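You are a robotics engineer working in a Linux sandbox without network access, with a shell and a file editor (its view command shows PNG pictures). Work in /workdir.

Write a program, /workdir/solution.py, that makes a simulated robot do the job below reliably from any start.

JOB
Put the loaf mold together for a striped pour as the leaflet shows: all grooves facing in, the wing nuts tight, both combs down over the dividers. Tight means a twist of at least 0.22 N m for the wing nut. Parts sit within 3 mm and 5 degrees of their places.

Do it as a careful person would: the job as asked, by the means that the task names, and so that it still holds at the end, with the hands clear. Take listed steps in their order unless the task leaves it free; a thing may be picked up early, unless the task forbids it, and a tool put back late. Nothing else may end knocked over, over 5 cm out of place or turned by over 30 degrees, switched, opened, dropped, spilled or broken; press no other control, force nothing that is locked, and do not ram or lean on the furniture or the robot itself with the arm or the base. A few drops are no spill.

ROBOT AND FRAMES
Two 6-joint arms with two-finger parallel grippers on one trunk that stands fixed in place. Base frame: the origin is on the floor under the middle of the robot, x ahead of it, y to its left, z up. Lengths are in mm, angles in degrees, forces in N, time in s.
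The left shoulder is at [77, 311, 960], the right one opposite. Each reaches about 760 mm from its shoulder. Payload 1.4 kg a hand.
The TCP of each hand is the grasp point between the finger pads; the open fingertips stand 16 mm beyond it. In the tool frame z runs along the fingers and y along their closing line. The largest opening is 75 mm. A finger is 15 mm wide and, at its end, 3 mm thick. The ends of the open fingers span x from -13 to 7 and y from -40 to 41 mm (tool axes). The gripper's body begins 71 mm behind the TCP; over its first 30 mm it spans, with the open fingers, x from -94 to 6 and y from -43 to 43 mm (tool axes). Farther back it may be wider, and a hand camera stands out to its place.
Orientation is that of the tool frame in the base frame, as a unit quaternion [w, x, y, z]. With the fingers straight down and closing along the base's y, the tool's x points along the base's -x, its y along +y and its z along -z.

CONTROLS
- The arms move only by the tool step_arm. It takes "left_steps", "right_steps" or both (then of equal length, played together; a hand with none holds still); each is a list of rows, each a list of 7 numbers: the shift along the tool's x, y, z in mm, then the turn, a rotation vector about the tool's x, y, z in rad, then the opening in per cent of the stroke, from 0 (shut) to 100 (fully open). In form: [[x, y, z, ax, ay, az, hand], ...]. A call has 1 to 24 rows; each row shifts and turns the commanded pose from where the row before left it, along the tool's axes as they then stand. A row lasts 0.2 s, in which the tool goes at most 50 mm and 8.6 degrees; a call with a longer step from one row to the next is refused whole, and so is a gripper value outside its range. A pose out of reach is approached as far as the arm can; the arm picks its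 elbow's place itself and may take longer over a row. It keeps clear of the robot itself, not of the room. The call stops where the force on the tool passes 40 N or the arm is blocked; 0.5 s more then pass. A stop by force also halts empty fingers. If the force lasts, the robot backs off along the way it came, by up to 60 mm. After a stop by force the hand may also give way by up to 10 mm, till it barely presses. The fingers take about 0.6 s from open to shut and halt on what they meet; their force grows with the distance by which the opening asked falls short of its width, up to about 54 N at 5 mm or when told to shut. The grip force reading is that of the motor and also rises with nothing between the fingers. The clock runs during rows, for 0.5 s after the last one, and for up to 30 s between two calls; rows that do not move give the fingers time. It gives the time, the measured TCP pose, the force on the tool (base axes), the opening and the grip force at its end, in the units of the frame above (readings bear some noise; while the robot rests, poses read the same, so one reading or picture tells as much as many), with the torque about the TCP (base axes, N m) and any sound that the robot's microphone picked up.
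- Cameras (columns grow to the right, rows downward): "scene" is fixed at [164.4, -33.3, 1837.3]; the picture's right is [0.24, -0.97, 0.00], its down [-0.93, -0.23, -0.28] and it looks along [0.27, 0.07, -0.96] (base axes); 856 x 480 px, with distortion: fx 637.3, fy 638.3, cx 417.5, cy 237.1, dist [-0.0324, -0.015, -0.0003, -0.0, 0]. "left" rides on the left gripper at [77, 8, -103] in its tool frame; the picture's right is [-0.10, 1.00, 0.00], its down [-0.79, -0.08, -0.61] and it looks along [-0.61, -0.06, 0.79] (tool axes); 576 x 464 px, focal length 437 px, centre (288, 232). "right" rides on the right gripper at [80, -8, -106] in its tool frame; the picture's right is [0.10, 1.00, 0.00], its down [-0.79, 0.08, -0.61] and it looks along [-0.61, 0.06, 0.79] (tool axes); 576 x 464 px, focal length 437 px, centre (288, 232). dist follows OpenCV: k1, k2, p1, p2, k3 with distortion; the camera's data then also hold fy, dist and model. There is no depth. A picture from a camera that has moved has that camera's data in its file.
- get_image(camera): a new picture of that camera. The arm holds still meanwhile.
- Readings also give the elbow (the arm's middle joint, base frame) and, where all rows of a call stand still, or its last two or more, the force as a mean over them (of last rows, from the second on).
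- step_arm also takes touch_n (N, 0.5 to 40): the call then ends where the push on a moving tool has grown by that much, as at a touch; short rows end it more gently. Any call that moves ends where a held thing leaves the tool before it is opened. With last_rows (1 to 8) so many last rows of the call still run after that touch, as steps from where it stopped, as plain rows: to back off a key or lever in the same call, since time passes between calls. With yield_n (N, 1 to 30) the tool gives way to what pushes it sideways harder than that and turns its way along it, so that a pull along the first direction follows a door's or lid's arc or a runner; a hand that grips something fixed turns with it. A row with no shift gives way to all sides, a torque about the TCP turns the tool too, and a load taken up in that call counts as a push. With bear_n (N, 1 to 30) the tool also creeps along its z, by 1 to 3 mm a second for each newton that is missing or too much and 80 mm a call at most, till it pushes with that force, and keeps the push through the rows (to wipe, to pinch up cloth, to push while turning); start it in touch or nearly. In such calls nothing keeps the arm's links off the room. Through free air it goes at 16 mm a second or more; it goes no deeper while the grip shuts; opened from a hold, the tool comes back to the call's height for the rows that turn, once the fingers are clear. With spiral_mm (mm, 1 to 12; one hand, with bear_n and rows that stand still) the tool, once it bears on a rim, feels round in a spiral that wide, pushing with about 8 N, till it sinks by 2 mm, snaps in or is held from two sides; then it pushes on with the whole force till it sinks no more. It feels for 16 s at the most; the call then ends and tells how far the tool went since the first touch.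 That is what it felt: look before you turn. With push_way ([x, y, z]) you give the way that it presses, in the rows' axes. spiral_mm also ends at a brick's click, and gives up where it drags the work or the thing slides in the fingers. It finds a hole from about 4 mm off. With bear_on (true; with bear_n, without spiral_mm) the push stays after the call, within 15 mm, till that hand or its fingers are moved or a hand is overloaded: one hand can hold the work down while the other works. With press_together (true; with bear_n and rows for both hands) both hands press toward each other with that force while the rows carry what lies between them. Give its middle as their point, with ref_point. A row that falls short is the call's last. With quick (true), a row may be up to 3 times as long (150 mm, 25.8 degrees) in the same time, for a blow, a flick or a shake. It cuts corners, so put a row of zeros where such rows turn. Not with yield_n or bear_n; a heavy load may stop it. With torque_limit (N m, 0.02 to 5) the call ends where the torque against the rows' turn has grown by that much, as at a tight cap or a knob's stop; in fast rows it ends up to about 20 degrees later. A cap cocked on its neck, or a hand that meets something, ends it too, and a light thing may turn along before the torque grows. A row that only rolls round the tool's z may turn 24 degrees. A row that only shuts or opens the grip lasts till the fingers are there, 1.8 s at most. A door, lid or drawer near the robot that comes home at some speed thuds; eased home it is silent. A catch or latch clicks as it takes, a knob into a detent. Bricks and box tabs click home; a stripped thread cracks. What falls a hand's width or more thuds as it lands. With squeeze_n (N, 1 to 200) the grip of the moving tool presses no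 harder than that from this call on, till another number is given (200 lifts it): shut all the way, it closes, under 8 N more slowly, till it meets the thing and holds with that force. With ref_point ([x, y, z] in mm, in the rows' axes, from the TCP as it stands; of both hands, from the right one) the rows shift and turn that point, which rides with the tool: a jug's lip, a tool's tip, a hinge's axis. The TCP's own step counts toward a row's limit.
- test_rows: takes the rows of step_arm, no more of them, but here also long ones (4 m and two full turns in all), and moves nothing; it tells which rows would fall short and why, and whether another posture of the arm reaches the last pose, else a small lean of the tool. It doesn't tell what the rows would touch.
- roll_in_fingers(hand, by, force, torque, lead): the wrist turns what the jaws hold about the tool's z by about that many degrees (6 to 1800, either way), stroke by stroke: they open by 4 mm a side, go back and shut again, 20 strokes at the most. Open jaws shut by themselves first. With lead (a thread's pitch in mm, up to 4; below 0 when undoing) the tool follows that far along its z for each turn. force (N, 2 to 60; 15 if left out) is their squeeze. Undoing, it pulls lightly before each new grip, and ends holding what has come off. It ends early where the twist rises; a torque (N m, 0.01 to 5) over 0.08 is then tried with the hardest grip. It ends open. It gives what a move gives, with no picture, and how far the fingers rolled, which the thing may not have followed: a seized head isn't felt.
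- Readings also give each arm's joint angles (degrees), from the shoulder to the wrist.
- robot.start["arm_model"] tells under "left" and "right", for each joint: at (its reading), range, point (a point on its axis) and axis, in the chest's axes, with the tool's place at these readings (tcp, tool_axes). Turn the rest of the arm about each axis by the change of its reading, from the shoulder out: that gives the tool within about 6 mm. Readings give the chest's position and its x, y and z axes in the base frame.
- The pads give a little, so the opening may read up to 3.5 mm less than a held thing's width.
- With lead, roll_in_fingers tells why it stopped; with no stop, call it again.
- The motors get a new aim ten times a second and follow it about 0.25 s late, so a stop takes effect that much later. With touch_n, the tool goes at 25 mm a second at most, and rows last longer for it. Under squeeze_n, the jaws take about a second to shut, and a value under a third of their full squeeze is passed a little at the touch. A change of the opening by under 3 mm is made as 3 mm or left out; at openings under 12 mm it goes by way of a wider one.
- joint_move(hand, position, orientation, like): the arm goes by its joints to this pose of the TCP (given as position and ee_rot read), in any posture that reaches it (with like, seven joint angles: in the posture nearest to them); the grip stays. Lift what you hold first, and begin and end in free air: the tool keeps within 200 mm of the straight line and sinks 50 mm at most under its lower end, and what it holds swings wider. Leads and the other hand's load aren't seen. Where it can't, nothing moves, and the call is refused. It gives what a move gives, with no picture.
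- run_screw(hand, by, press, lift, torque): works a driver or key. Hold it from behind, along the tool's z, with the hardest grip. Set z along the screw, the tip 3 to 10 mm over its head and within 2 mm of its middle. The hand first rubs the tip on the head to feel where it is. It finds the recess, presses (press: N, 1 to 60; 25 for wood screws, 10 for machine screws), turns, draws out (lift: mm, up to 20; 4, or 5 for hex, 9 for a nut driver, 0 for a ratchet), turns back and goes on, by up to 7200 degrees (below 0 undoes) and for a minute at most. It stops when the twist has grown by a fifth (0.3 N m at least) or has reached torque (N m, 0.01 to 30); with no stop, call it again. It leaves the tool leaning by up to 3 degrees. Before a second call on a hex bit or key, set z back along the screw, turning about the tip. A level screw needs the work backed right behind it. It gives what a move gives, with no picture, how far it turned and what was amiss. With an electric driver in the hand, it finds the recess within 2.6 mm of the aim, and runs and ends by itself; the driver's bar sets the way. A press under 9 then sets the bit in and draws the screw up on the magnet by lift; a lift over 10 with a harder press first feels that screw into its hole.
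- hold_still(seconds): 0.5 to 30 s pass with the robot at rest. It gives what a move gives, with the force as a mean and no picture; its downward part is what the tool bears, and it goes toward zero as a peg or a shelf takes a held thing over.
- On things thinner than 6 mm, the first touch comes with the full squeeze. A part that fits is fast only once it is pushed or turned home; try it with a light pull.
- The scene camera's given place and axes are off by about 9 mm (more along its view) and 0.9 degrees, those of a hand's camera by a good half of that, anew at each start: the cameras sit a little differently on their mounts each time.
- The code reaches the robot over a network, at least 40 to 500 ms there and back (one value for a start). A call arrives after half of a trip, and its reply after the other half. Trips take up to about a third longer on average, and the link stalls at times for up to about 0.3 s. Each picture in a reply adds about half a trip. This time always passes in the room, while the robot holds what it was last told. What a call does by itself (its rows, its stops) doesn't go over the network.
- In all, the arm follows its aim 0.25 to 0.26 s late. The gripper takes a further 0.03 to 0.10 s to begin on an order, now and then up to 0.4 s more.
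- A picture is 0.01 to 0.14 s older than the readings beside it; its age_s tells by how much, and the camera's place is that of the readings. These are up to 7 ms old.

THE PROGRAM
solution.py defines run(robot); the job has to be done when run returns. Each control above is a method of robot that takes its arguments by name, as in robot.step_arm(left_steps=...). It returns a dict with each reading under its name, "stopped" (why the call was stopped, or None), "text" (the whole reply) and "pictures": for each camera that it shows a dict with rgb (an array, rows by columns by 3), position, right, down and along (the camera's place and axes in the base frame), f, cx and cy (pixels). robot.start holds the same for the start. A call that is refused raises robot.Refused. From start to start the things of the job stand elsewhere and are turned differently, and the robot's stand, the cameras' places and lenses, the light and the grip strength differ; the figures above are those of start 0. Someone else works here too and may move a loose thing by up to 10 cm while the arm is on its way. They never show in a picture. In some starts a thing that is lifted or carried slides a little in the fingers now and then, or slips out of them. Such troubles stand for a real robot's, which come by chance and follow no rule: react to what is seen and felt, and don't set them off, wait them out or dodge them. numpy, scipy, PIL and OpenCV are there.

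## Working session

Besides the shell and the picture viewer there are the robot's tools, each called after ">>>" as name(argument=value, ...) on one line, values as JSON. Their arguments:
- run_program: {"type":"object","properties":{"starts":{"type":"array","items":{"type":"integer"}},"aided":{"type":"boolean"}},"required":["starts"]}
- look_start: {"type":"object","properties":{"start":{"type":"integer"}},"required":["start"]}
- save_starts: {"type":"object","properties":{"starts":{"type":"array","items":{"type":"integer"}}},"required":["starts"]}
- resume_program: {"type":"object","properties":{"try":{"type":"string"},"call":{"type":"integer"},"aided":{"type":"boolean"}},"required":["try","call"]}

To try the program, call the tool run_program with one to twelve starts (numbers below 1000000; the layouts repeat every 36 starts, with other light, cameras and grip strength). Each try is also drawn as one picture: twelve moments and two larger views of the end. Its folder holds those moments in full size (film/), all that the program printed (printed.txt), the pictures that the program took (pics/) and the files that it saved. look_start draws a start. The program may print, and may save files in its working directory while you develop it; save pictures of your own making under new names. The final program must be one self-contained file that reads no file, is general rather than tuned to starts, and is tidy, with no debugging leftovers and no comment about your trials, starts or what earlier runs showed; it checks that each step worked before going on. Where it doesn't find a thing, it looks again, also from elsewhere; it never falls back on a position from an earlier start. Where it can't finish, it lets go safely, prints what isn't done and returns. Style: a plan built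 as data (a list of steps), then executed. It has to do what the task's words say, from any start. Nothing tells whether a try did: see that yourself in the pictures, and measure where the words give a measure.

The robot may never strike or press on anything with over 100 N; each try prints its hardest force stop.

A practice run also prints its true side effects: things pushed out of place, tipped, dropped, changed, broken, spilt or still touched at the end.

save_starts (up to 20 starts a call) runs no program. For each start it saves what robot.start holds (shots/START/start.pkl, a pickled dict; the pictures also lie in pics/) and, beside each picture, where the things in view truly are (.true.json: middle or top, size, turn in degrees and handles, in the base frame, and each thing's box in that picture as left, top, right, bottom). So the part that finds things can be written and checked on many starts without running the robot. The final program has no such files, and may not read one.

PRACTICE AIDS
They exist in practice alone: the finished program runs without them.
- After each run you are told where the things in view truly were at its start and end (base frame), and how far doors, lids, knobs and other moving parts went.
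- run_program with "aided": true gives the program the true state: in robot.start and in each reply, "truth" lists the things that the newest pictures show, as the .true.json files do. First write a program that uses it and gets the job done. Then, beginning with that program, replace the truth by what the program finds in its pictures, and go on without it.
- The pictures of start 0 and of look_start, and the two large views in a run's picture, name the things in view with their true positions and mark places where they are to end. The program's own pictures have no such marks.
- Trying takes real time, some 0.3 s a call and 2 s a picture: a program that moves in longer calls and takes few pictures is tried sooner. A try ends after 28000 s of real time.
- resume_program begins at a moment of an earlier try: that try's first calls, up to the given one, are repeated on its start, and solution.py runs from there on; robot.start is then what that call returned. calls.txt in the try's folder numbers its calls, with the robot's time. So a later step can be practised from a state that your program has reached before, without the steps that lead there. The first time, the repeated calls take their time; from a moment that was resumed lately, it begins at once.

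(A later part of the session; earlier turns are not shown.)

```bash
cd /workdir && cat src/c_fit.py src/d_belief.py
```

```text
# ---------------------------------------------------------------- pictures

CHROMA = {'white': (0.0, 0.0), 'wood': (0.19, -0.30), 'blue': (-0.25, 0.22), 'teal': (-0.70, 0.04),
          'pink': (0.46, 0.17), 'yellow': (0.16, -0.85)}
CHROMA_SPREAD = {'white': 0.07, 'wood': 0.08, 'blue': 0.09, 'teal': 0.19, 'pink': 0.16, 'yellow': 0.19}


def camera_frame(picture):
    R = np.column_stack([picture['right'], picture['down'], picture['along']])
    return frame(Rotation.from_matrix(R).as_matrix(), picture['position'])


def log_chroma(image):
    v = np.log(image + 8)
    return v[..., 0] - v[..., 1], v[..., 2] - v[..., 1]


def colour_cast(rgb):
    """The camera's tint, from where the wood and the neutral surfaces lie in chroma."""
    small = cv2.blur(rgb[..., :3].astype(np.float32), (5, 5))[::4, ::4]
    a, b = log_chroma(small[small.max(-1) > 45])
    hist = np.histogram2d(a, b, 120, [[-0.6, 0.6], [-0.7, 0.5]])[0]
    hist = np.sqrt(cv2.GaussianBlur(hist, (0, 0), 2.0))
    best = (-1.0, 0.0, 0.0)
    for i in range(-12, 19):
        for j in range(-20, 13):
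            score = sum(w * hist[int(round(CHROMA[c][0] * 100)) + 60 + i, int(round(CHROMA[c][1] * 100)) + 70 + j]
                        for c, w in (('white', 2.0), ('wood', 1.0), ('blue', 0.3)))
            best = max(best, (score, i / 100, j / 100))
    return np.array(best[1:])


class Lens:
    """The geometry of a picture taken by `camera`."""

    def __init__(self, picture, camera):
        self.camera = camera
        self.f = np.array([picture['f'], picture.get('fy') or picture['f']])
        self.centre = np.array([picture['cx'], picture['cy']]) - 0.5
        self.size = np.array(picture['rgb'].shape[1::-1])

    @property
    def T(self):
        return self.camera.T

    def pixels(self, points):
        """Pixels of points given in the camera's frame."""
        return points[..., :2] / np.maximum(points[..., 2:], 1.0) * self.f + self.centre

    def project(self, points):
        return self.pixels(apply(inv(self.T), points))

    def inside(self, uv, margin=2):
        return ((uv >= margin) & (uv <= self.size - 1 - margin)).all(-1)

    def shows(self, points, margin=2):
        return self.inside(self.project(points), margin) & ((points - self.T[:3, 3]) @ self.T[:3, 2] > 30)

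    def on_level(self, uv, z):
        """Where the rays through these pixels meet the horizontal plane at z."""
        xy = (np.asarray(uv, float) - self.centre) / self.f
        T = self.T
        d = np.concatenate([xy, np.ones_like(xy[..., :1])], -1) @ T[:3, :3].T
        return T[:3, 3] + d * (z - T[2, 3]) / np.minimum(d[..., 2:], -1e-3)


class View(Lens):
    """A picture, with each pixel's share in every colour class."""

    def __init__(self, picture, camera, cast):
        super().__init__(picture, camera)
        self.rgb = np.ascontiguousarray(picture['rgb'][..., :3])
        if picture.get('dist') is not None:
            lens = np.array([[self.f[0], 0, self.centre[0]], [0, self.f[1], self.centre[1]], [0, 0, 1]])
            self.rgb = cv2.undistort(self.rgb, lens, np.array(picture['dist'], float))
        self.smooth = cv2.GaussianBlur(self.rgb.astype(np.float32), (0, 0), 0.6)
        a, b = log_chroma(cv2.GaussianBlur(self.smooth, (0, 0), 0.6))
        a, b = a - np.float32(cast[0]), b - np.float32(cast[1])
        like = {c: np.exp(-1.5 * np.sqrt(((a - u) ** 2 + (b - v) ** 2) / CHROMA_SPREAD[c] ** 2 + 1)) + np.float32(1e-9)
                for c, (u, v) in CHROMA.items()}
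        total = sum(like.values())
        self.share = {c: v / total for c, v in like.items()}
        bright = np.maximum(np.maximum(self.smooth[..., 0], self.smooth[..., 1]), self.smooth[..., 2])
        limit = np.float32(0.5 * np.percentile(bright[::4, ::4], 85) + 1)
        light = 1 / (1 + np.exp(np.clip(10 * (limit - bright) / limit, -20, 20)))
        neutral = self.share['white']
        self.share.update(metal=neutral, white=neutral * light, dark=neutral * (1 - light))


def lookup(image, uv):
    flat = uv.astype(np.float32).reshape(-1, 2)
    rows = np.zeros((len(flat) // 1024 + 1, 1024, 2), np.float32)
    rows.reshape(-1, 2)[:len(flat)] = flat
    out = cv2.remap(image, rows, None, cv2.INTER_LINEAR, borderMode=cv2.BORDER_REPLICATE)
    return out.reshape(-1, *image.shape[2:])[:len(flat)].reshape(uv.shape[:-1] + image.shape[2:])


def ray_spans(boxes, origin, direction):
    inverse_direction = 1 / np.where(np.abs(direction) < 1e-9, 1e-9, direction)[:, None]
    t0 = (boxes[None, :, 0] - origin[:, None]) * inverse_direction
    t1 = (boxes[None, :, 1] - origin[:, None]) * inverse_direction
    lo, hi = np.minimum(t0, t1), np.maximum(t0, t1)
    return (np.maximum(np.maximum(lo[..., 0], lo[..., 1]), lo[..., 2]),
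            np.minimum(np.minimum(hi[..., 0], hi[..., 1]), hi[..., 2]))


def sight(points, eye, solids, colour=None):
    """Which points the (shape, pose) solids hide from the eye, and which have that colour behind them."""
    hidden, backed = np.zeros(len(points), bool), np.zeros(len(points), bool)
    way = eye - points
    length = np.linalg.norm(way, axis=1)
    way = way / length[:, None]
    for shape, T in solids:
        R = T[:3, :3]
        p, d = (points - T[:3, 3]) @ R, way @ R
        near, far = ray_spans(shape.bounds[None], p, d)
        hit = np.flatnonzero(far[:, 0] > near[:, 0])
        if len(hit):
            near, far = ray_spans(shape.boxes, p[hit], d[hit])
            hidden[hit] |= ((far > np.maximum(near, 0) + 0.6) & (near < length[hit, None] - 35)).any(1)
            if shape.colour == colour:
                backed[hit] |= (np.minimum(far, -1) > near).any(1)
    return hidden, backed


# ---------------------------------------------------------------- fitting outlines

SPACING = 5.0
PEAKS = 5


def outline(shape, eye):
    """Edges, their face normals and whether they belong to a bare metal rod, as seen from the eye."""
    corner = shape.normals.sum(1)
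    way = eye - shape.edges.mean(1)
    tangent_point = np.cross(shape.edges[:, 1] - shape.edges[:, 0], way)
    tangent_point *= np.sign((tangent_point * corner).sum(1))[:, None]
    crease = (np.einsum('ijk,ik->ij', shape.normals, way) > 0).all(1)
    bulge = np.where(crease[:, None], corner, tangent_point)
    bulge = bulge / (np.linalg.norm(bulge, axis=1, keepdims=True) + 1e-9) - corner
    square = np.abs((shape.normals[:, 0] * shape.normals[:, 1]).sum(1)) < 0.01
    edges, normals = [shape.edges + (shape.rounding * bulge * square[:, None])[:, None]], [shape.normals]
    for x, y, z0, z1, r in shape.rods:
        toward = unit([eye[0] - x, eye[1] - y, 0])
        for s in BOTH:
            side = s * np.array([-toward[1], toward[0], 0])
            edges.append(np.array([[[x, y, z0], [x, y, z1]]]) + side * r)
            normals.append(np.array([[side + toward, side - toward]]) * math.sqrt(0.5))
    edges = np.concatenate(edges)
    return edges, np.concatenate(normals), np.arange(len(edges)) >= len(shape.edges)


class Trace:
    """The points along a shape's edges that a view shows, and how they move in it with the shape's pose."""

    def __init__(self, view, shape, T, solids, spacing=SPACING):
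        self.view, self.shape, self.T, self.count, self.seen = view, shape, T, 0, 0.0
        camera = view.T
        to_camera = inv(camera) @ T
        eye = inv(to_camera)[:3, 3]
        edges, normals, rod = outline(shape, eye)
        way = eye - edges.mean(1)
        facing = np.einsum('ijk,ik->ij', normals, way) > 0
        span = edges[:, 1] - edges[:, 0]
        distance = np.maximum(np.linalg.norm(way, axis=1), 60)
        n = np.ceil(np.linalg.norm(span, axis=1) * view.f[0] / distance / spacing).astype(int) * facing.any(1)
        e = np.repeat(np.arange(len(n)), n)
        along = (np.arange(len(e)) - np.repeat(np.cumsum(n) - n, n) + 0.5) / n[e]
        P = edges[e, 0] + span[e] * along[:, None]
        Q = apply(to_camera, P)
        uv = view.pixels(Q)
        step = view.pixels(Q + (span[e] / n[e, None]) @ to_camera[:3, :3].T) - uv
        size = np.linalg.norm(step, axis=1)
        keep = np.flatnonzero((Q[:, 2] > 30) & view.inside(uv, 3) & (size * n[e] > 1.5))
        if not len(keep):
            return
        proud = apply(T, P[keep] + normals[e[keep]].sum(1) * shape.rounding)
        own = [] if shape.colour == 'dark' else [(shape, T)]
        hidden, backed = sight(proud, camera[:3, 3], own + solids, shape.colour)
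        keep, backed = keep[~hidden], backed[~hidden]
        if not len(keep):
            return
        e, P, Q, uv, size = e[keep], P[keep], Q[keep], uv[keep], size[keep]
        self.tangent = step[keep] / size[:, None]
        across = np.column_stack([-self.tangent[:, 1], self.tangent[:, 0]])
        outward = view.pixels(Q + normals[e].sum(1) @ to_camera[:3, :3].T * 0.2) - uv
        across *= np.where((outward * across).sum(1) < 0, -1, 1)[:, None]
        self.count, self.edge, self.points, self.uv, self.across = len(e), e, P, uv, across
        self.rod = rod[e] & (shape.colour != 'metal')
        self.contour = ~facing[e].all(1) & ~backed & ~self.rod
        self.width = np.minimum(size * n[e] / 4, 1.8)
        underside = (normals[e] @ T[2, :3]).min(1) < -0.9
        self.weight = np.minimum(1, size / SPACING) * np.where(self.rod, 0.6, 1) * np.where(underside, 0.3, 1)
        self.seen, self.scale = float(self.weight.sum()), float(np.median(Q[:, 2]) / view.f[0])
        g = across * view.f / Q[:, 2:]
        g = np.column_stack([g, -(g * Q[:, :2]).sum(1) / Q[:, 2]]) @ to_camera[:3, :3]
        self.J = np.hstack([g, np.cross(P, g)])

    def doubt(self, S):
        """By how many pixels the edges may be off for a pose with this covariance."""
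        return float(np.sqrt(np.percentile(((self.J @ S) * self.J).sum(1), 85)))

    def probe(self, reach):
        """Find the picture's edges within reach across each point."""
        view = self.view
        t = np.arange(-reach - 3, reach + 4, dtype=float)
        line = self.uv[:, None] + self.across[:, None] * t[None, :, None]
        side = (self.tangent * self.width[:, None])[:, None]
        colour = (lookup(view.smooth, line - side) + lookup(view.smooth, line) + lookup(view.smooth, line + side)) / 3
        slope = np.linalg.norm(colour[:, 2:] - colour[:, :-2], axis=-1)
        contrast = slope[:, 2:-2] / (colour[:, 3:-3].mean(-1) + 40)
        a, b, c = slope[:, 1:-3], slope[:, 2:-2], slope[:, 3:-1]
        strength = contrast ** 2 / (contrast ** 2 + 0.09 ** 2) * ((b >= a) & (b > c)) * view.inside(line[:, 3:-3])
        own = lookup(view.share[self.shape.colour], line)
        inner, outer = own[:, 1:-5], own[:, 5:-1]
        gate = np.where(self.contour[:, None], inner * (1 - 0.7 * outer), np.maximum(inner, outer))
        strength *= np.where(self.rod[:, None], 0.6, 0.45 + 0.4 * gate if self.shape.colour == 'metal' else 0.1 + 0.9 * gate)
        place = t[3:-3] + np.clip(0.5 * (a - c) / np.minimum(a - 2 * b + c, -1e-6), -0.5, 0.5)
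        best = np.argsort(-strength, axis=1)[:, :PEAKS]
        self.offsets, self.strengths = np.take_along_axis(place, best, 1), np.take_along_axis(strength, best, 1)

    def likeness(self, x, blur):
        return self.strengths * np.exp(-0.5 * ((self.offsets - (self.J @ x)[:, None]) / blur) ** 2)

    def settle(self, x, mean, H, blurs, weight):
        """Slide the pose onto the nearest edges; gives it and what the edges tell about it."""
        for blur in blurs:
            like = self.likeness(x, blur)
            total = like.sum(1)
            aim = (like * self.offsets).sum(1) / (total + 1e-12)
            w = weight * total / (total + 0.04) / max(blur, 1.0) ** 2
            information = (self.J.T * w) @ self.J
            x = np.linalg.solve(H + information, H @ mean + self.J.T @ (w * aim))
        return x, information

    def search(self, mean, S, H, reach):
        """Draw poses from the belief and settle the most promising ones."""
        rng = np.random.default_rng(0)
        some = rng.permutation(self.count)[:300]
        draws = mean + rng.normal(size=(40 * reach, 6)) @ np.linalg.cholesky(S).T
        blur = max(1.5, reach / 10)
        t = np.arange(-reach - 1, reach + 2)
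        profile = (self.strengths[some, :, None] * np.exp(-0.5 * ((self.offsets[some, :, None] - t) / blur) ** 2)).max(1)
        index = np.clip(np.rint(draws @ self.J[some].T).astype(int) + reach + 1, 0, len(t) - 1)
        score = (profile * self.weight[some, None])[np.arange(len(some)), index].sum(1)
        blurs = np.repeat(np.geomspace(blur * 1.3, 1.3, 4), 2)
        ends = [self.settle(x, mean, H, blurs, self.weight)[0] for x in [np.zeros(6), *draws[np.argsort(-score)[:6]]]]
        return max(ends, key=lambda x: self.weight @ np.log1p(self.likeness(x, 1.5).sum(1) / 0.15) - (x - mean) @ H @ (x - mean))

    def support(self, x=np.zeros(6)):
        """Per point, how well an edge of the picture lies under it."""
        return (np.minimum(self.strengths / 0.25, 1) * (np.abs(self.offsets - (self.J @ x)[:, None]) < 1.3)).max(1)


class Match:
    """The pose near T, within the covariance S, at which a shape's edges lie on the picture's.

    A trace that was made at another pose than T already lies on these edges, and there is no search."""

    def __init__(self, view, shape, T, S, solids, trace):
        self.T, self.support, self.seen = trace.T, 0.0, 0.0
        H = np.linalg.inv(S)
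        reach = int(min(60, 3 * trace.doubt(S) + 3)) if np.allclose(trace.T, T) else 0
        while trace.count and reach > 6:
            trace.probe(reach)
            self.T = self.T @ untwist(trace.search(twist(inv(self.T) @ T), S, H, reach))
            trace, reach = Trace(view, shape, self.T, solids), reach * 2 // 5
        if not trace.count:
            return
        trace.probe(5)
        # The points of one edge share its error, so a long edge counts for less than their sum.
        weight = trace.weight / (1 + 0.08 * np.bincount(trace.edge, trace.weight))[trace.edge]
        x, self.information = trace.settle(np.zeros(6), twist(inv(self.T) @ T), H, (2, 1.5, 1.2, 1, 1, 0.8, 0.7, 0.7), weight)
        self.T = self.T @ untwist(x)
        self.shift = twist(inv(T) @ self.T)
        self.surprise = float(self.shift @ H @ self.shift)
        self.seen, self.support = trace.seen, float(trace.weight @ trace.support(x) / trace.seen)


def face_points(shape, eye, count=160):
    """Points spread over the faces of a shape that look toward the eye."""
    rng = np.random.default_rng(1)
    size = shape.boxes[:, 1] - shape.boxes[:, 0]
    way = eye - shape.boxes.mean(1)
    area = (size.prod(1)[:, None] / size * np.abs(way) / np.linalg.norm(way, axis=1, keepdims=True)).ravel()
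    box, axis = np.divmod(rng.choice(len(area), count, p=area / area.sum()), 3)
    share = rng.uniform(0.1, 0.9, (count, 3))
    share[np.arange(count), axis] = way[box, axis] > 0
    return shape.boxes[box, 0] + share * size[box]


def presence(view, shape, T, solids):
    """How much of the shape's visible surface has its colour, and which share of that surface is visible."""
    eye = view.T[:3, 3]
    points = apply(T, face_points(shape, apply(inv(T), eye)))
    uv = view.project(points)
    shown = view.shows(points) & ~sight(points, eye, solids)[0]
    if not shown.any():
        return 0.0, 0.0
    colour = 'metal' if shape.colour == 'white' else shape.colour
    return float(lookup(view.share[colour], uv[shown]).mean()), float(shown.mean())


# ---------------------------------------------------------------- what is believed about the world

class Thing:
    """A part, a board or a camera, placed in the world or on a parent."""

    size = 6

    def __init__(self, kind, local, parent=None):
        self.kind, self.shape, self.local, self.parent = kind, SHAPES.get(kind), local, parent
        self.sightings = self.misses = self.failures = self.votes = 0
        self.seat, self.nominal, self.ends, self.drawn = None, None, np.zeros(2), False

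    @property
    def T(self):
        return self.local if self.parent is None else self.parent.T @ self.local

    @property
    def middle(self):
        return apply(self.T, self.shape.middle)

    @property
    def held(self):
        return isinstance(self.parent, Tool)

    def nudge(self, x):
        self.local = self.local @ untwist(x)

    def play(self, mm, degrees):
        """Covariance of a slip between the pads, or of a shift on what the thing stands on."""
        if self.held:
            firm = 0.6 if self.kind == 'nut' else 0.08
            return spread(mm * np.array([1, 0.1, 1]), degrees * np.array([firm, 1, firm]), inv(self.local) @ frame(None, 5 * Z))
        if self.kind == 'nut' and self.T[2, 2] < 0.8:
            return spread(mm * np.array([1, 0.2, 1]), degrees * np.array([1, 1, 1.5]), frame(None, 5 * Z))
        return spread(mm * np.array([1, 1, 0.05]), degrees * np.array([0.05, 0.05, 1]), frame(self.T[:3, :3].T, self.shape.middle))


class Tool:
    """A hand's true frame: its joint readings, corrected by a model of the arm's errors."""

    size = 28
    OFFSET, PLAY, SAG, STAND, FINGERS = slice(0, 6), slice(6, 12), slice(12, 16), slice(16, 22), slice(22, 28)
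    PLAY_SPREAD = 0.12
    SPREAD = np.concatenate([[1, 1.2, 1.2, 2, 2, 2.5], [PLAY_SPREAD] * 6, [0.04, 0.06, 0.3, 0.4],
                             [7, 5, 5], np.radians([0.3, 0.5, 0.3]), [1.5] * 3, np.radians([0.4] * 3)])

    def __init__(self, hand, q):
        self.hand, self.q, self.load, self.parent = hand, q, 0.0, None
        self.errors = np.zeros(self.size)
        self.errors[self.SAG] = 0.05, 0.08, 0.4, 0.5
        self.nudge(0)

    def nudge(self, x):
        self.errors = self.errors + x
        self.stand = frame(None, shoulder(self.hand)) @ untwist(self.errors[self.STAND]) @ frame(None, -shoulder(self.hand))
        self.fingers = untwist(self.errors[self.FINGERS])
        self.T = self.place(self.q)

    def torques(self, q):
        """Rough gravity torques in N m on the second to the fifth joint."""
        a = np.radians(q)
        pitch, yaw = a[1] + a[2] + a[3] - math.pi, a[4] - math.pi / 2
        hand = 0.65 + 1.7 * self.load
        wrist = -(1.0 + 0.7 * self.load + hand * math.cos(yaw)) * math.sin(pitch) + 0.1
        elbow = wrist + (4.5 + 2.5 * self.load) * math.sin(a[1] + a[2] - FORE_BEND)
        return np.array([elbow + (7.6 + 2.6 * self.load) * math.sin(a[1]), elbow, wrist, -hand * math.sin(yaw) * math.cos(pitch)])

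    def bend(self, q):
        bend = self.errors[self.OFFSET] + self.errors[self.PLAY]
        bend[1:5] += self.errors[self.SAG] * self.torques(q)
        return bend

    def bent(self, q):
        return q + self.bend(q + self.bend(q))

    def place(self, q):
        """The true tool frame at these joint readings."""
        return self.stand @ forward(self.hand, self.bent(q)) @ self.fingers

    def solve(self, T):
        """The joint readings at which the tool truly stands at T, or None."""
        bent = inverse(self.hand, inv(self.stand) @ T @ inv(self.fingers))
        return None if bent is None else bent - self.bend(bent)

    def basis(self):
        """How the tool frame moves with each error."""
        bent = self.bent(self.q)
        T, points, axes = chain(self.hand, bent)
        joints = np.radians(np.vstack([(np.cross(axes, T[:3, 3] - points) @ T[:3, :3]).T, (axes @ T[:3, :3]).T]))
        stand = adjoint(inv(T) @ frame(None, shoulder(self.hand)))
        return np.hstack([joints, joints, joints[:, 1:5] * self.torques(bent), stand, np.eye(6)])


class Belief:
    """A Kalman filter over the arms' errors, the cameras' mounts and the poses of all things."""

    def __init__(self):
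        self.nodes, self.P = [], np.zeros((0, 0))

    def slot(self, node):
        start = sum(n.size for n in self.nodes[:self.nodes.index(node)])
        return slice(start, start + node.size)

    def add(self, node, S):
        self.nodes.append(node)
        self.P = np.pad(self.P, (0, node.size))
        self.loosen(node, S)
        return node

    def remove(self, node):
        slot = self.slot(node)
        self.P = np.delete(np.delete(self.P, slot, 0), slot, 1)
        self.nodes.remove(node)

    def loosen(self, node, S):
        slot = self.slot(node)
        self.P[slot, slot] += S

    def put(self, thing, local, parent, S):
        """Forget where a thing was; it now stands at `local` on `parent`."""
        slot = self.slot(thing)
        self.P[slot], self.P[:, slot] = 0, 0
        self.P[slot, slot] = S
        thing.local, thing.parent, thing.misses = local, parent, 0

    def reframe(self, thing, F):
        """The thing is turned by F within the same outline."""
        slot, A = self.slot(thing), adjoint(inv(F))
        self.P[slot] = A @ self.P[slot]
        self.P[:, slot] = self.P[:, slot] @ A.T
        thing.local = thing.local @ F

    def follow(self, tool, q):
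        """Joints that have moved take up their play anew."""
        kept = np.exp(-np.abs(q - tool.q) / 1.5)
        start = self.slot(tool).start
        offset, play = start + np.arange(6), start + 6 + np.arange(6)
        self.P[play] *= kept[:, None]
        self.P[:, play] *= kept
        self.P[play, play] += (1 - kept ** 2) * Tool.PLAY_SPREAD ** 2
        self.P[offset, offset] += (1 - kept) ** 4 * 0.02 ** 2
        tool.errors[Tool.PLAY] *= kept
        tool.q = q
        tool.nudge(0)

    def jacobian(self, node):
        C = np.zeros((6, len(self.P)))
        if isinstance(node, Tool):
            C[:, self.slot(node)] = node.basis()
            return C
        if node.parent is not None:
            C = adjoint(inv(node.local)) @ self.jacobian(node.parent)
        if node in self.nodes:
            C[:, self.slot(node)] = np.eye(6)
        return C

    def relative(self, node, anchor):
        """How a node's pose in the anchor's frame moves with the state."""
        return self.jacobian(node) - adjoint(inv(node.T) @ anchor.T) @ self.jacobian(anchor)

    def covariance(self, node, anchor):
        C = self.relative(node, anchor)
        return C @ self.P @ C.T

    def absorb(self, C, S, shift, information):
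        """Take in a pose that was fitted under the covariance S of the function C of the state."""
        PC = self.P @ C.T
        x = PC @ np.linalg.solve(S, shift)
        self.P -= PC @ information @ np.linalg.solve(np.eye(6) + S @ information, PC.T)
        self.P = (self.P + self.P.T) / 2
        for node in self.nodes:
            node.nudge(x[self.slot(node)])

    def measure(self, view, thing, solids, trace):
        """Fit a thing in a view; gives the match and a function that takes it in."""
        C = self.relative(thing, view.camera)
        floor = spread(0.3 * trace.scale, 0.05, frame(None, trace.points.mean(0)))
        S = C @ self.P @ C.T + floor
        found = Match(view, thing.shape, thing.T, S, solids, trace)
        return found, lambda: self.absorb(C, S, found.shift, found.information)
```

```bash
cd /workdir && cat src/e_space.py src/f_cell.py
```

```text
# ---------------------------------------------------------------- free space

STAND = np.array([[[-75, -415, 808], [166, 415, 896]], [[-70, -45, 896], [15, 45, 1400]], [[-110, -150, 1330], [90, 150, 1600]]], float)
NO_BOXES = np.zeros((0, 15))
NEXT, AFTER = [1, 2, 0], [2, 0, 1]


def placed(boxes, T):
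    """Boxes as rows of centre, half size and axes."""
    return np.hstack([apply(T, boxes.mean(1)), (boxes[:, 1] - boxes[:, 0]) / 2, np.tile(T[:3, :3].ravel(), (len(boxes), 1))])


def tops(rows):
    return rows[:, 2] + (np.abs(rows[:, 12:]) * rows[:, 3:6]).sum(1)


def separation(A, B, enough=40.0):
    """The least distance between two sets of boxes, up to `enough`; below 0 they overlap."""
    Rb = B[:, 6:].reshape(-1, 3, 3)
    outside = np.maximum(np.abs((A[None, :, :3] - B[:, None, :3]) @ Rb) - B[:, None, 3:6], 0)
    j, i = np.nonzero(np.sqrt((outside ** 2).sum(-1)) - np.sqrt((A[:, 3:6] ** 2).sum(1)) < enough)
    if not len(i):
        return enough
    Ra, a, b = A[i, 6:].reshape(-1, 3, 3), A[i, 3:6, None], B[j, None, 3:6]
    R = Ra.transpose(0, 2, 1) @ Rb[j]
    t = Ra.transpose(0, 2, 1) @ (B[j, :3] - A[i, :3])[..., None]
    Q = np.abs(R)
    faces_a = np.abs(t[..., 0]) - a[..., 0] - (Q * b).sum(2)
    faces_b = np.abs((t * R).sum(1)) - b[:, 0] - (Q * a).sum(1)
    crossed = (np.abs(t[:, AFTER] * R[:, NEXT] - t[:, NEXT] * R[:, AFTER]) - a[:, NEXT] * Q[:, AFTER] - a[:, AFTER] * Q[:, NEXT]
               - b[..., NEXT] * Q[..., AFTER] - b[..., AFTER] * Q[..., NEXT] - 0.01) / np.sqrt(np.maximum(1 - R ** 2, 1e-6))
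    return min(enough, float(np.maximum(np.maximum(faces_a, faces_b).max(1), crossed.max((1, 2))).min()))


class Table:
    """The table top, found by where the wood begins. Walls stand behind it and to its right, clear of the robot."""

    SIZE, CELL, LOW, STEP = np.array([700, 1260]), 5, np.array([100, -820]), 12

    def __init__(self):
        x, y = np.meshgrid(np.arange(self.LOW[0], 800, self.CELL), np.arange(self.LOW[1], 600, self.CELL), indexing='ij')
        self.points = np.stack([x, y, np.full(x.shape, TABLE)], -1)
        self.wood, self.weight, self.near, self.right = np.zeros(x.shape), np.ones(x.shape), None, None

    def add(self, view, weight):
        uv, shown = view.project(self.points), view.shows(self.points)
        weight = lookup(np.float32(weight * np.ones(view.size[::-1])), uv) * shown
        self.wood += weight * (lookup(view.share['wood'] + view.share['blue'], uv) - 0.5)
        self.weight += weight
        mean, step = self.wood / self.weight, np.repeat([-1, 1], self.STEP)
        along_x, along_y = (np.correlate(profile, step)[:count] for profile, count in ((mean[:, 70:].sum(1), 45), (mean[40:].sum(0), 56)))
        self.near, self.right = self.LOW + self.CELL * (np.array([along_x.argmax(), along_y.argmax()]) + self.STEP - 0.5)

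    def inset(self, points):
        """How far points lie inside the table's edges."""
        p = np.asarray(points)[..., :2] - [self.near, self.right]
        return np.minimum(p, self.SIZE - p).min(-1)

    def boxes(self):
        far, left = np.array([self.near, self.right]) + self.SIZE
        return placed(np.array([[[self.near - 30, self.right, TABLE - 60], [far, left + 30, TABLE]],
                                [[-FAR, self.right - 300, 0], [far, self.right + 5, 2000]],
                                [[far, self.right, 0], [far + 300, left, 2000]],
                                [[0, left + 130, 0], [far, left + 400, 2000]]]), np.eye(4))


def links(hand, q):
    """Boxes round the shoulder, upper arm, forearm and wrist."""
    _, points, axes = chain(hand, q)
    rows = []
    for a, b, half in ((points[0] - 60 * Z, points[0] + Z, 42), (points[1], points[2], 42), (points[2], points[3], 46), (points[3], points[4], 50)):
        way = unit(b - a)
        R = np.column_stack([np.cross(axes[1], way), axes[1], way])
        rows.append(np.concatenate([(a + b) / 2, [half, half, np.linalg.norm(b - a) / 2 + 35], R.ravel()]))
    return np.array(rows)


class Space:
    """What one arm has to keep clear of."""

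    def __init__(self, arm, obstacles):
        self.arm, self.obstacles = arm, obstacles

    def room(self, q, gap, load=None, enough=40.0):
        """Clearance of the whole arm at these joint readings; `load` is a carried (shape, pose in the hand)."""
        T = self.arm.tool.place(q)
        own = links(self.arm.hand, q)
        hand = placed(self.arm.hull(gap), T)
        if load is not None:
            hand = np.vstack([hand, placed(load[0].hull, T @ load[1])])
        return min(separation(np.vstack([hand, own[2:]]), self.obstacles, enough), separation(hand, own[:2], enough) + 10)

    def grazing(self):
        """The same space for fingertips that are meant to come down to the table or a board."""
        rows = self.obstacles.copy()
        rows[tops(rows) < TABLE + BOARD_THICK + 3, 2] -= 4
        return Space(self.arm, rows)

    def fits(self, T, gap, margin):
        q = self.arm.tool.solve(T)
        return slack(q) > 3 and self.room(q, gap, None, margin + 1) > margin

    def route(self, start, goal, gap, load=None, margin=25.0):
        """Joint waypoints from start to goal, or None. Close to either end, less clearance is asked for."""
        tool = self.arm.tool
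        ends = [(tool.place(q), self.room(q, gap, load)) for q in (start, goal)]

        def passable(a, b):
            n = int(np.abs(b - a) @ [0.5, 0.5, 0.4, 0.25, 0.2, 0.15]) + 2
            for s in np.random.default_rng(0).permutation(np.linspace(0, 1, n)):
                q = a + s * (b - a)
                T = tool.place(q)
                need = min([margin] + [room - 2 + 0.12 * np.dot(apart(T, end), [1, 1]) for end, room in ends])
                if self.room(q, gap, load, need + 1) < need:
                    return False
            return True

        nodes = [start, goal]
        for q, (T, _) in zip((start, goal), ends):
            inward = unit((shoulder(self.arm.hand) - T[:3, 3]) * [1, 1, 0])
            for up, back in ((35, 0), (70, 0), (110, 0), (160, 0), (40, 40), (80, 60), (140, 70), (200, 90), (60, -60), (170, -70), (240, -60)):
                nodes.append(tool.solve(shifted(T, up * Z + back * inward)))
        rng = np.random.default_rng(0)
        for extra in (0, 25, 60):
            nodes = [q for q in nodes[2:] + [(start + goal) / 2 + rng.normal([0, -10, -5, 0, 0, 0], [25, 15, 20, 20, 20, 40]) for _ in range(extra)]
                     if slack(q) > 2 and self.room(q, gap, load) > min(margin, ends[0][1] + 5, ends[1][1] + 5)]
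            nodes = [start, goal] + nodes
            path = shortest(nodes, passable)
            if path:
                return path
        return None


def shortest(nodes, passable):
    """The shortest chain from the first node to the second; links are tested only when they come up."""
    Q = np.array(nodes) * [1, 1, 1, 0.5, 0.5, 0.25]
    cost = np.linalg.norm(Q[:, None] - Q[None], axis=-1) + 8
    good = set()
    for _ in range(150):
        distance, before = dijkstra(cost, indices=0, return_predecessors=True)
        if not np.isfinite(distance[1]):
            return None
        order = [1]
        while order[0]:
            order.insert(0, before[order[0]])
        for i, j in zip(order, order[1:]):
            if (i, j) not in good and not passable(nodes[i], nodes[j]):
                cost[i, j] = cost[j, i] = 0
                break
            good.add((i, j))
        else:
            return [nodes[i] for i in order[1:]]
    return None


# ---------------------------------------------------------------- moving and looking

class Trouble(Exception):
    """A step did not go as planned."""


class NoWay(Trouble):
    """No clear route was found."""


def read_frame(reply, hand):
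    w, x, y, z = reply[hand + '_ee_rot']
    return frame(Rotation.from_quat([x, y, z, w]).as_matrix(), reply[hand + '_position'])


def read_joints(reply, hand):
    q = inverse(hand, read_frame(reply, hand))
    return np.delete(reply[hand + '_joint angles'], 2) if q is None else q


def aim_after(stop, aims, measured):
    """The commanded pose once a call has stopped: after a touch it stays on its row's line."""
    row = re.search(r"row (\d+).*row's line", stop)
    if not row:
        return measured
    before, aim = aims[int(row[1]) - 1:int(row[1]) + 1]
    way = (aim - before)[:3, 3] + 1e-6 * Z
    return shifted(aim, way * ((measured - aim)[:3, 3] @ way) / (way @ way))


def scene_view(picture):
    return View(picture, Thing('camera', camera_frame(picture)), colour_cast(picture['rgb']))


class Arm:
    """One arm: where it is, where it was told to be, and what it holds."""

    DEAD_BAND = np.array([0.2, 0.33, 0.22, 0.18, 0.22, 0.2])
    DROOP = np.array([0, 0.7, 0.7, 0.7, 0.7, 0])

    def __init__(self, hand, start, belief):
        self.hand, self.held, self.grip, self.hulls, self.fixes, self.tries = hand, None, None, {}, 0, 0
        self.tool = belief.add(Tool(hand, read_joints(start, hand)), np.diag(Tool.SPREAD ** 2))
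        picture = start['pictures'][hand]
        self.camera = belief.add(Thing('camera', inv(read_frame(start, hand)) @ camera_frame(picture), self.tool), spread(6, 0.3))
        self.casts, self.lens = [colour_cast(picture['rgb'])], Lens(picture, None)
        self.aim, self.opening, self.gap, self.squeeze = read_frame(start, hand), STROKE, start[hand + '_finger_gap'], 0.0

    @property
    def T(self):
        return self.tool.T

    @property
    def q(self):
        return self.tool.q

    @property
    def load(self):
        return None if self.held is None else (self.held.shape, self.held.local)

    @property
    def hold(self):
        """The grip as it has turned out."""
        return Grip(inv(self.held.local), self.grip.way, self.grip.width)

    def hull(self, gap):
        if round(gap) not in self.hulls:
            self.hulls[round(gap)] = gripper_shape(round(gap), self.camera.local[:3, 3]).hull
        return self.hulls[round(gap)]

    def boxes(self, q=None, gap=None):
        q = self.q if q is None else q
        T = self.tool.place(q)
        rows = [links(self.hand, q), placed(self.hull(gap or self.gap), T)]
        return np.vstack(rows + ([placed(self.held.shape.hull, T @ self.held.local)] if self.held else []))

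    def droop(self, q):
        """By how much the joints hang behind their aim under the load in the hand."""
        T, points, axes = chain(self.hand, q)
        return self.DROOP * self.tool.load * 0.00981 * (np.cross(T[:3, 3] - points, Z) * axes).sum(1)


class Cell:
    """The robot, and what it knows of the table."""

    def __init__(self, robot):
        self.robot, self.belief, self.things = robot, Belief(), []
        self.arms = {hand: Arm(hand, robot.start, self.belief) for hand in SIDE}
        self.reply, self.table, self.rng = robot.start, Table(), np.random.default_rng(0)
        self.fixtures, self.clues, self.unseen, self.site, self.watched, self.surveyed = [], [], NO_BOXES, None, False, False
        self.table.add(scene_view(robot.start['pictures']['scene']), 1.0)

    def other(self, arm):
        return self.arms[OTHER[arm.hand]]

    def all(self, kind):
        return [thing for thing in self.things if thing.kind == kind]

    @property
    def base(self):
        return self.all('base')[0]

    def seated(self, kind):
        return [thing for thing in self.all(kind) if thing.seat]

    def loose(self, kind):
        return [thing for thing in self.all(kind) if not thing.parent]

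    def occupant(self, seat):
        return next((thing for thing in self.things if thing.seat is seat), None)

    def floor(self, xy):
        """The height of the table, a board, the base or a fitted wall under these places."""
        z = np.full(len(xy), TABLE + BOARD_THICK / 2 * (len(self.all('board')) < 2))
        for slab in self.all('board') + self.all('base') + self.seated('wall'):
            x, y, height = slab.shape.hull[0, 1]
            z[(np.abs((xy - slab.T[:2, 3]) @ slab.T[:2, :2]) < [x, y]).all(1)] = TABLE + height + BASE_THICK * bool(slab.seat)
        return z

    def add(self, thing, S):
        self.things.append(thing)
        return self.belief.add(thing, S)

    def forget(self, thing):
        self.things.remove(thing)
        self.belief.remove(thing)

    def obstacles(self, without=()):
        rows = [placed(STAND, np.eye(4)), self.table.boxes(), self.unseen, *self.fixtures]
        rows += [placed(t.shape.hull, t.T) for t in self.things if t not in without and not t.held]
        return np.vstack(rows)

    def swept(self):
        """The room that the base needs on its way to its site."""
        way = [] if self.site is None else stations(self.base.T, self.site, 30.0)
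        return [placed(self.base.shape.hull + [[-8, -8, 0], [8, 8, 0]], T) for T in way]

    def space(self, arm, without=(), alone=False):
        """Free space for an arm; `alone` assumes that the other one has made way."""
        rows = self.obstacles(without)
        if not alone:
            rows = np.vstack([rows, self.other(arm).boxes() + np.array([0] * 3 + [8] * 3 + [0] * 9)])
        return Space(arm, rows)

    def send(self, orders, **options):
        """Play lists of (commanded frame, opening in mm), one per arm. Gives the reason for a stop, or None."""
        count = max(len(rows) for rows in orders.values())
        for first in range(0, count, 24):
            steps, aims = {}, {arm: [arm.aim] for arm in orders}
            for arm, rows in orders.items():
                steps[arm.hand + '_steps'] = []
                for k in range(first, min(first + 24, count)):
                    T, opening = rows[min(k, len(rows) - 1)]
                    steps[arm.hand + '_steps'].append([*map(float, twist(inv(arm.aim) @ T)), float(np.clip(opening / STROKE * 100, 0, 100))])
                    arm.aim, arm.opening = T, opening
                    aims[arm].append(T)
            self.reply = self.robot.step_arm(**steps, **options)
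            for arm in self.arms.values():
                self.belief.follow(arm.tool, read_joints(self.reply, arm.hand))
                arm.gap, arm.squeeze = self.reply[arm.hand + '_finger_gap'], self.reply[arm.hand + '_grasp_force']
            if self.reply['stopped']:
                for arm in orders:
                    arm.aim = aim_after(self.reply['stopped'], aims[arm], read_frame(self.reply, arm.hand))
                return self.reply['stopped']
        return None

    def rows_through(self, arm, waypoints, speed, opening=None):
        """Rows along joint waypoints, leading each joint by its dead band and its droop. Also gives the last lead."""
        opening = arm.opening if opening is None else opening
        aim = inverse(arm.hand, arm.aim)
        lead = np.clip(aim - arm.q - arm.droop(arm.q), -arm.DEAD_BAND, arm.DEAD_BAND)
        rows, here = [], arm.q
        for q in waypoints:
            share = np.minimum(np.abs(q - here) / 0.12, 1)
            lead = lead + share * (np.sign(q - here) * arm.DEAD_BAND - lead)
            goal = q + lead + arm.droop(q)
            rows += [(T, opening) for T in joint_line(arm.hand, aim, goal, speed)]
            aim, here = goal, q
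        return rows, lead

    def go(self, plans, speed=35.0, opening=None, free=True, **options):
        """Move arms through their joint waypoints. In `free` air, whatever they miss by corrects later aims."""
        made = {arm: self.rows_through(arm, waypoints, speed, opening) for arm, waypoints in plans.items()}
        stopped = self.send({arm: rows for arm, (rows, _) in made.items()}, **options)
        for arm, (_, lead) in made.items():
            if free and not stopped:
                arm.aim = between(arm.aim, forward(arm.hand, arm.q + lead + arm.droop(arm.q)), 0.6)
        return stopped

    def line(self, arm, T, step=12.0):
        """Joint waypoints on the straight way to a true pose."""
        mm, degrees = apart(arm.T, T)
        n = max(1, math.ceil(max(mm / step, degrees / 6)))
        waypoints = [arm.tool.solve(between(arm.T, T, (k + 1) / n)) for k in range(n)]
        if min(slack(q) for q in waypoints) < 0:
            raise Trouble('a straight move leads out of reach')
        return waypoints

    def slide(self, arm, T, step=12.0, opening=None, free=True, **options):
        return self.go({arm: self.line(arm, T, step)}, 35.0, opening, free, **options)

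    def travel(self, arm, goal, opening=None, without=()):
        """Go round everything to these joint readings."""
        gap = arm.gap if opening is None else max(arm.gap, opening)
        route = self.space(arm, without).route(arm.q, goal, gap, arm.load)
        if route is None:
            raise NoWay(f'no way for the {arm.hand} arm')
        stopped = self.go({arm: route}, 35.0, opening)
        if stopped:
            raise Trouble(f'the {arm.hand} arm stopped: {stopped}')

    def fingers(self, arm, opening, **options):
        return self.send({arm: [(arm.aim, opening)] * 4}, **options)

    def solids(self, but=None):
        solids = [(gripper_shape(arm.gap, None), arm.T) for arm in self.arms.values()]
        return solids + [(t.shape, t.T) for t in self.things if t is not but]

    def picture(self, arm):
        picture = self.robot.get_image(camera=arm.hand)['pictures'][arm.hand]
        if len(arm.casts) < 9:
            arm.casts.append(colour_cast(picture['rgb']))
        return View(picture, arm.camera, np.median(arm.casts, 0))

    def check_mount(self, arm, view):
        """The fingers in the picture tell where the camera truly sits."""
        fingers = Thing('fingers', np.eye(4), arm.tool)
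        fingers.shape = gripper_shape(arm.gap)
        found, take = self.belief.measure(view, fingers, [], Trace(view, fingers.shape, fingers.T, []))
        if found.support > 0.6:
            take()

    def regard(self, view):
        """Fit everything known that the view shows, the plainest first. Gives each thing's match."""
        solids = self.solids()
        traces = {t: Trace(view, t.shape, t.T, [s for s in solids if s[0] is not t.shape or np.abs(s[1] - t.T).max() > 0]) for t in self.things}
        shown = [t for t in self.things if traces[t].seen > 8]
        doubts = {t: traces[t].doubt(self.belief.covariance(t, view.camera)) for t in shown}
        matches = {}
        for thing in sorted(shown, key=lambda t: (doubts[t] + 2) / traces[t].seen):
            solids = self.solids(thing)
            trace = Trace(view, thing.shape, thing.T, solids)
            if trace.seen < 8 + 2 * min(10, trace.doubt(self.belief.covariance(thing, view.camera)) if trace.count else 0):
                continue
            found, take = self.belief.measure(view, thing, solids, trace)
            found.good = found.support > 0.55 and found.surprise < 40
            if found.good:
                take()
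                thing.misses = 0
            elif found.seen > 25 and found.support < 0.4:
                thing.misses += 1
            matches[thing] = found
        return matches

    def look(self, arm):
        return self.regard(self.picture(arm))


def joint_line(hand, a, b, speed):
    """Tool frames between two sets of joint angles, spaced to suit a row."""
    n = 1
    while True:
        frames = [forward(hand, a + (b - a) * k / n) for k in range(n + 1)]
        worst = max(max(mm / speed, degrees / 8) for mm, degrees in map(apart, frames, frames[1:]))
        if worst <= 1:
            return frames[1:]
        n = max(n + 1, int(n * min(worst, 4)))
```

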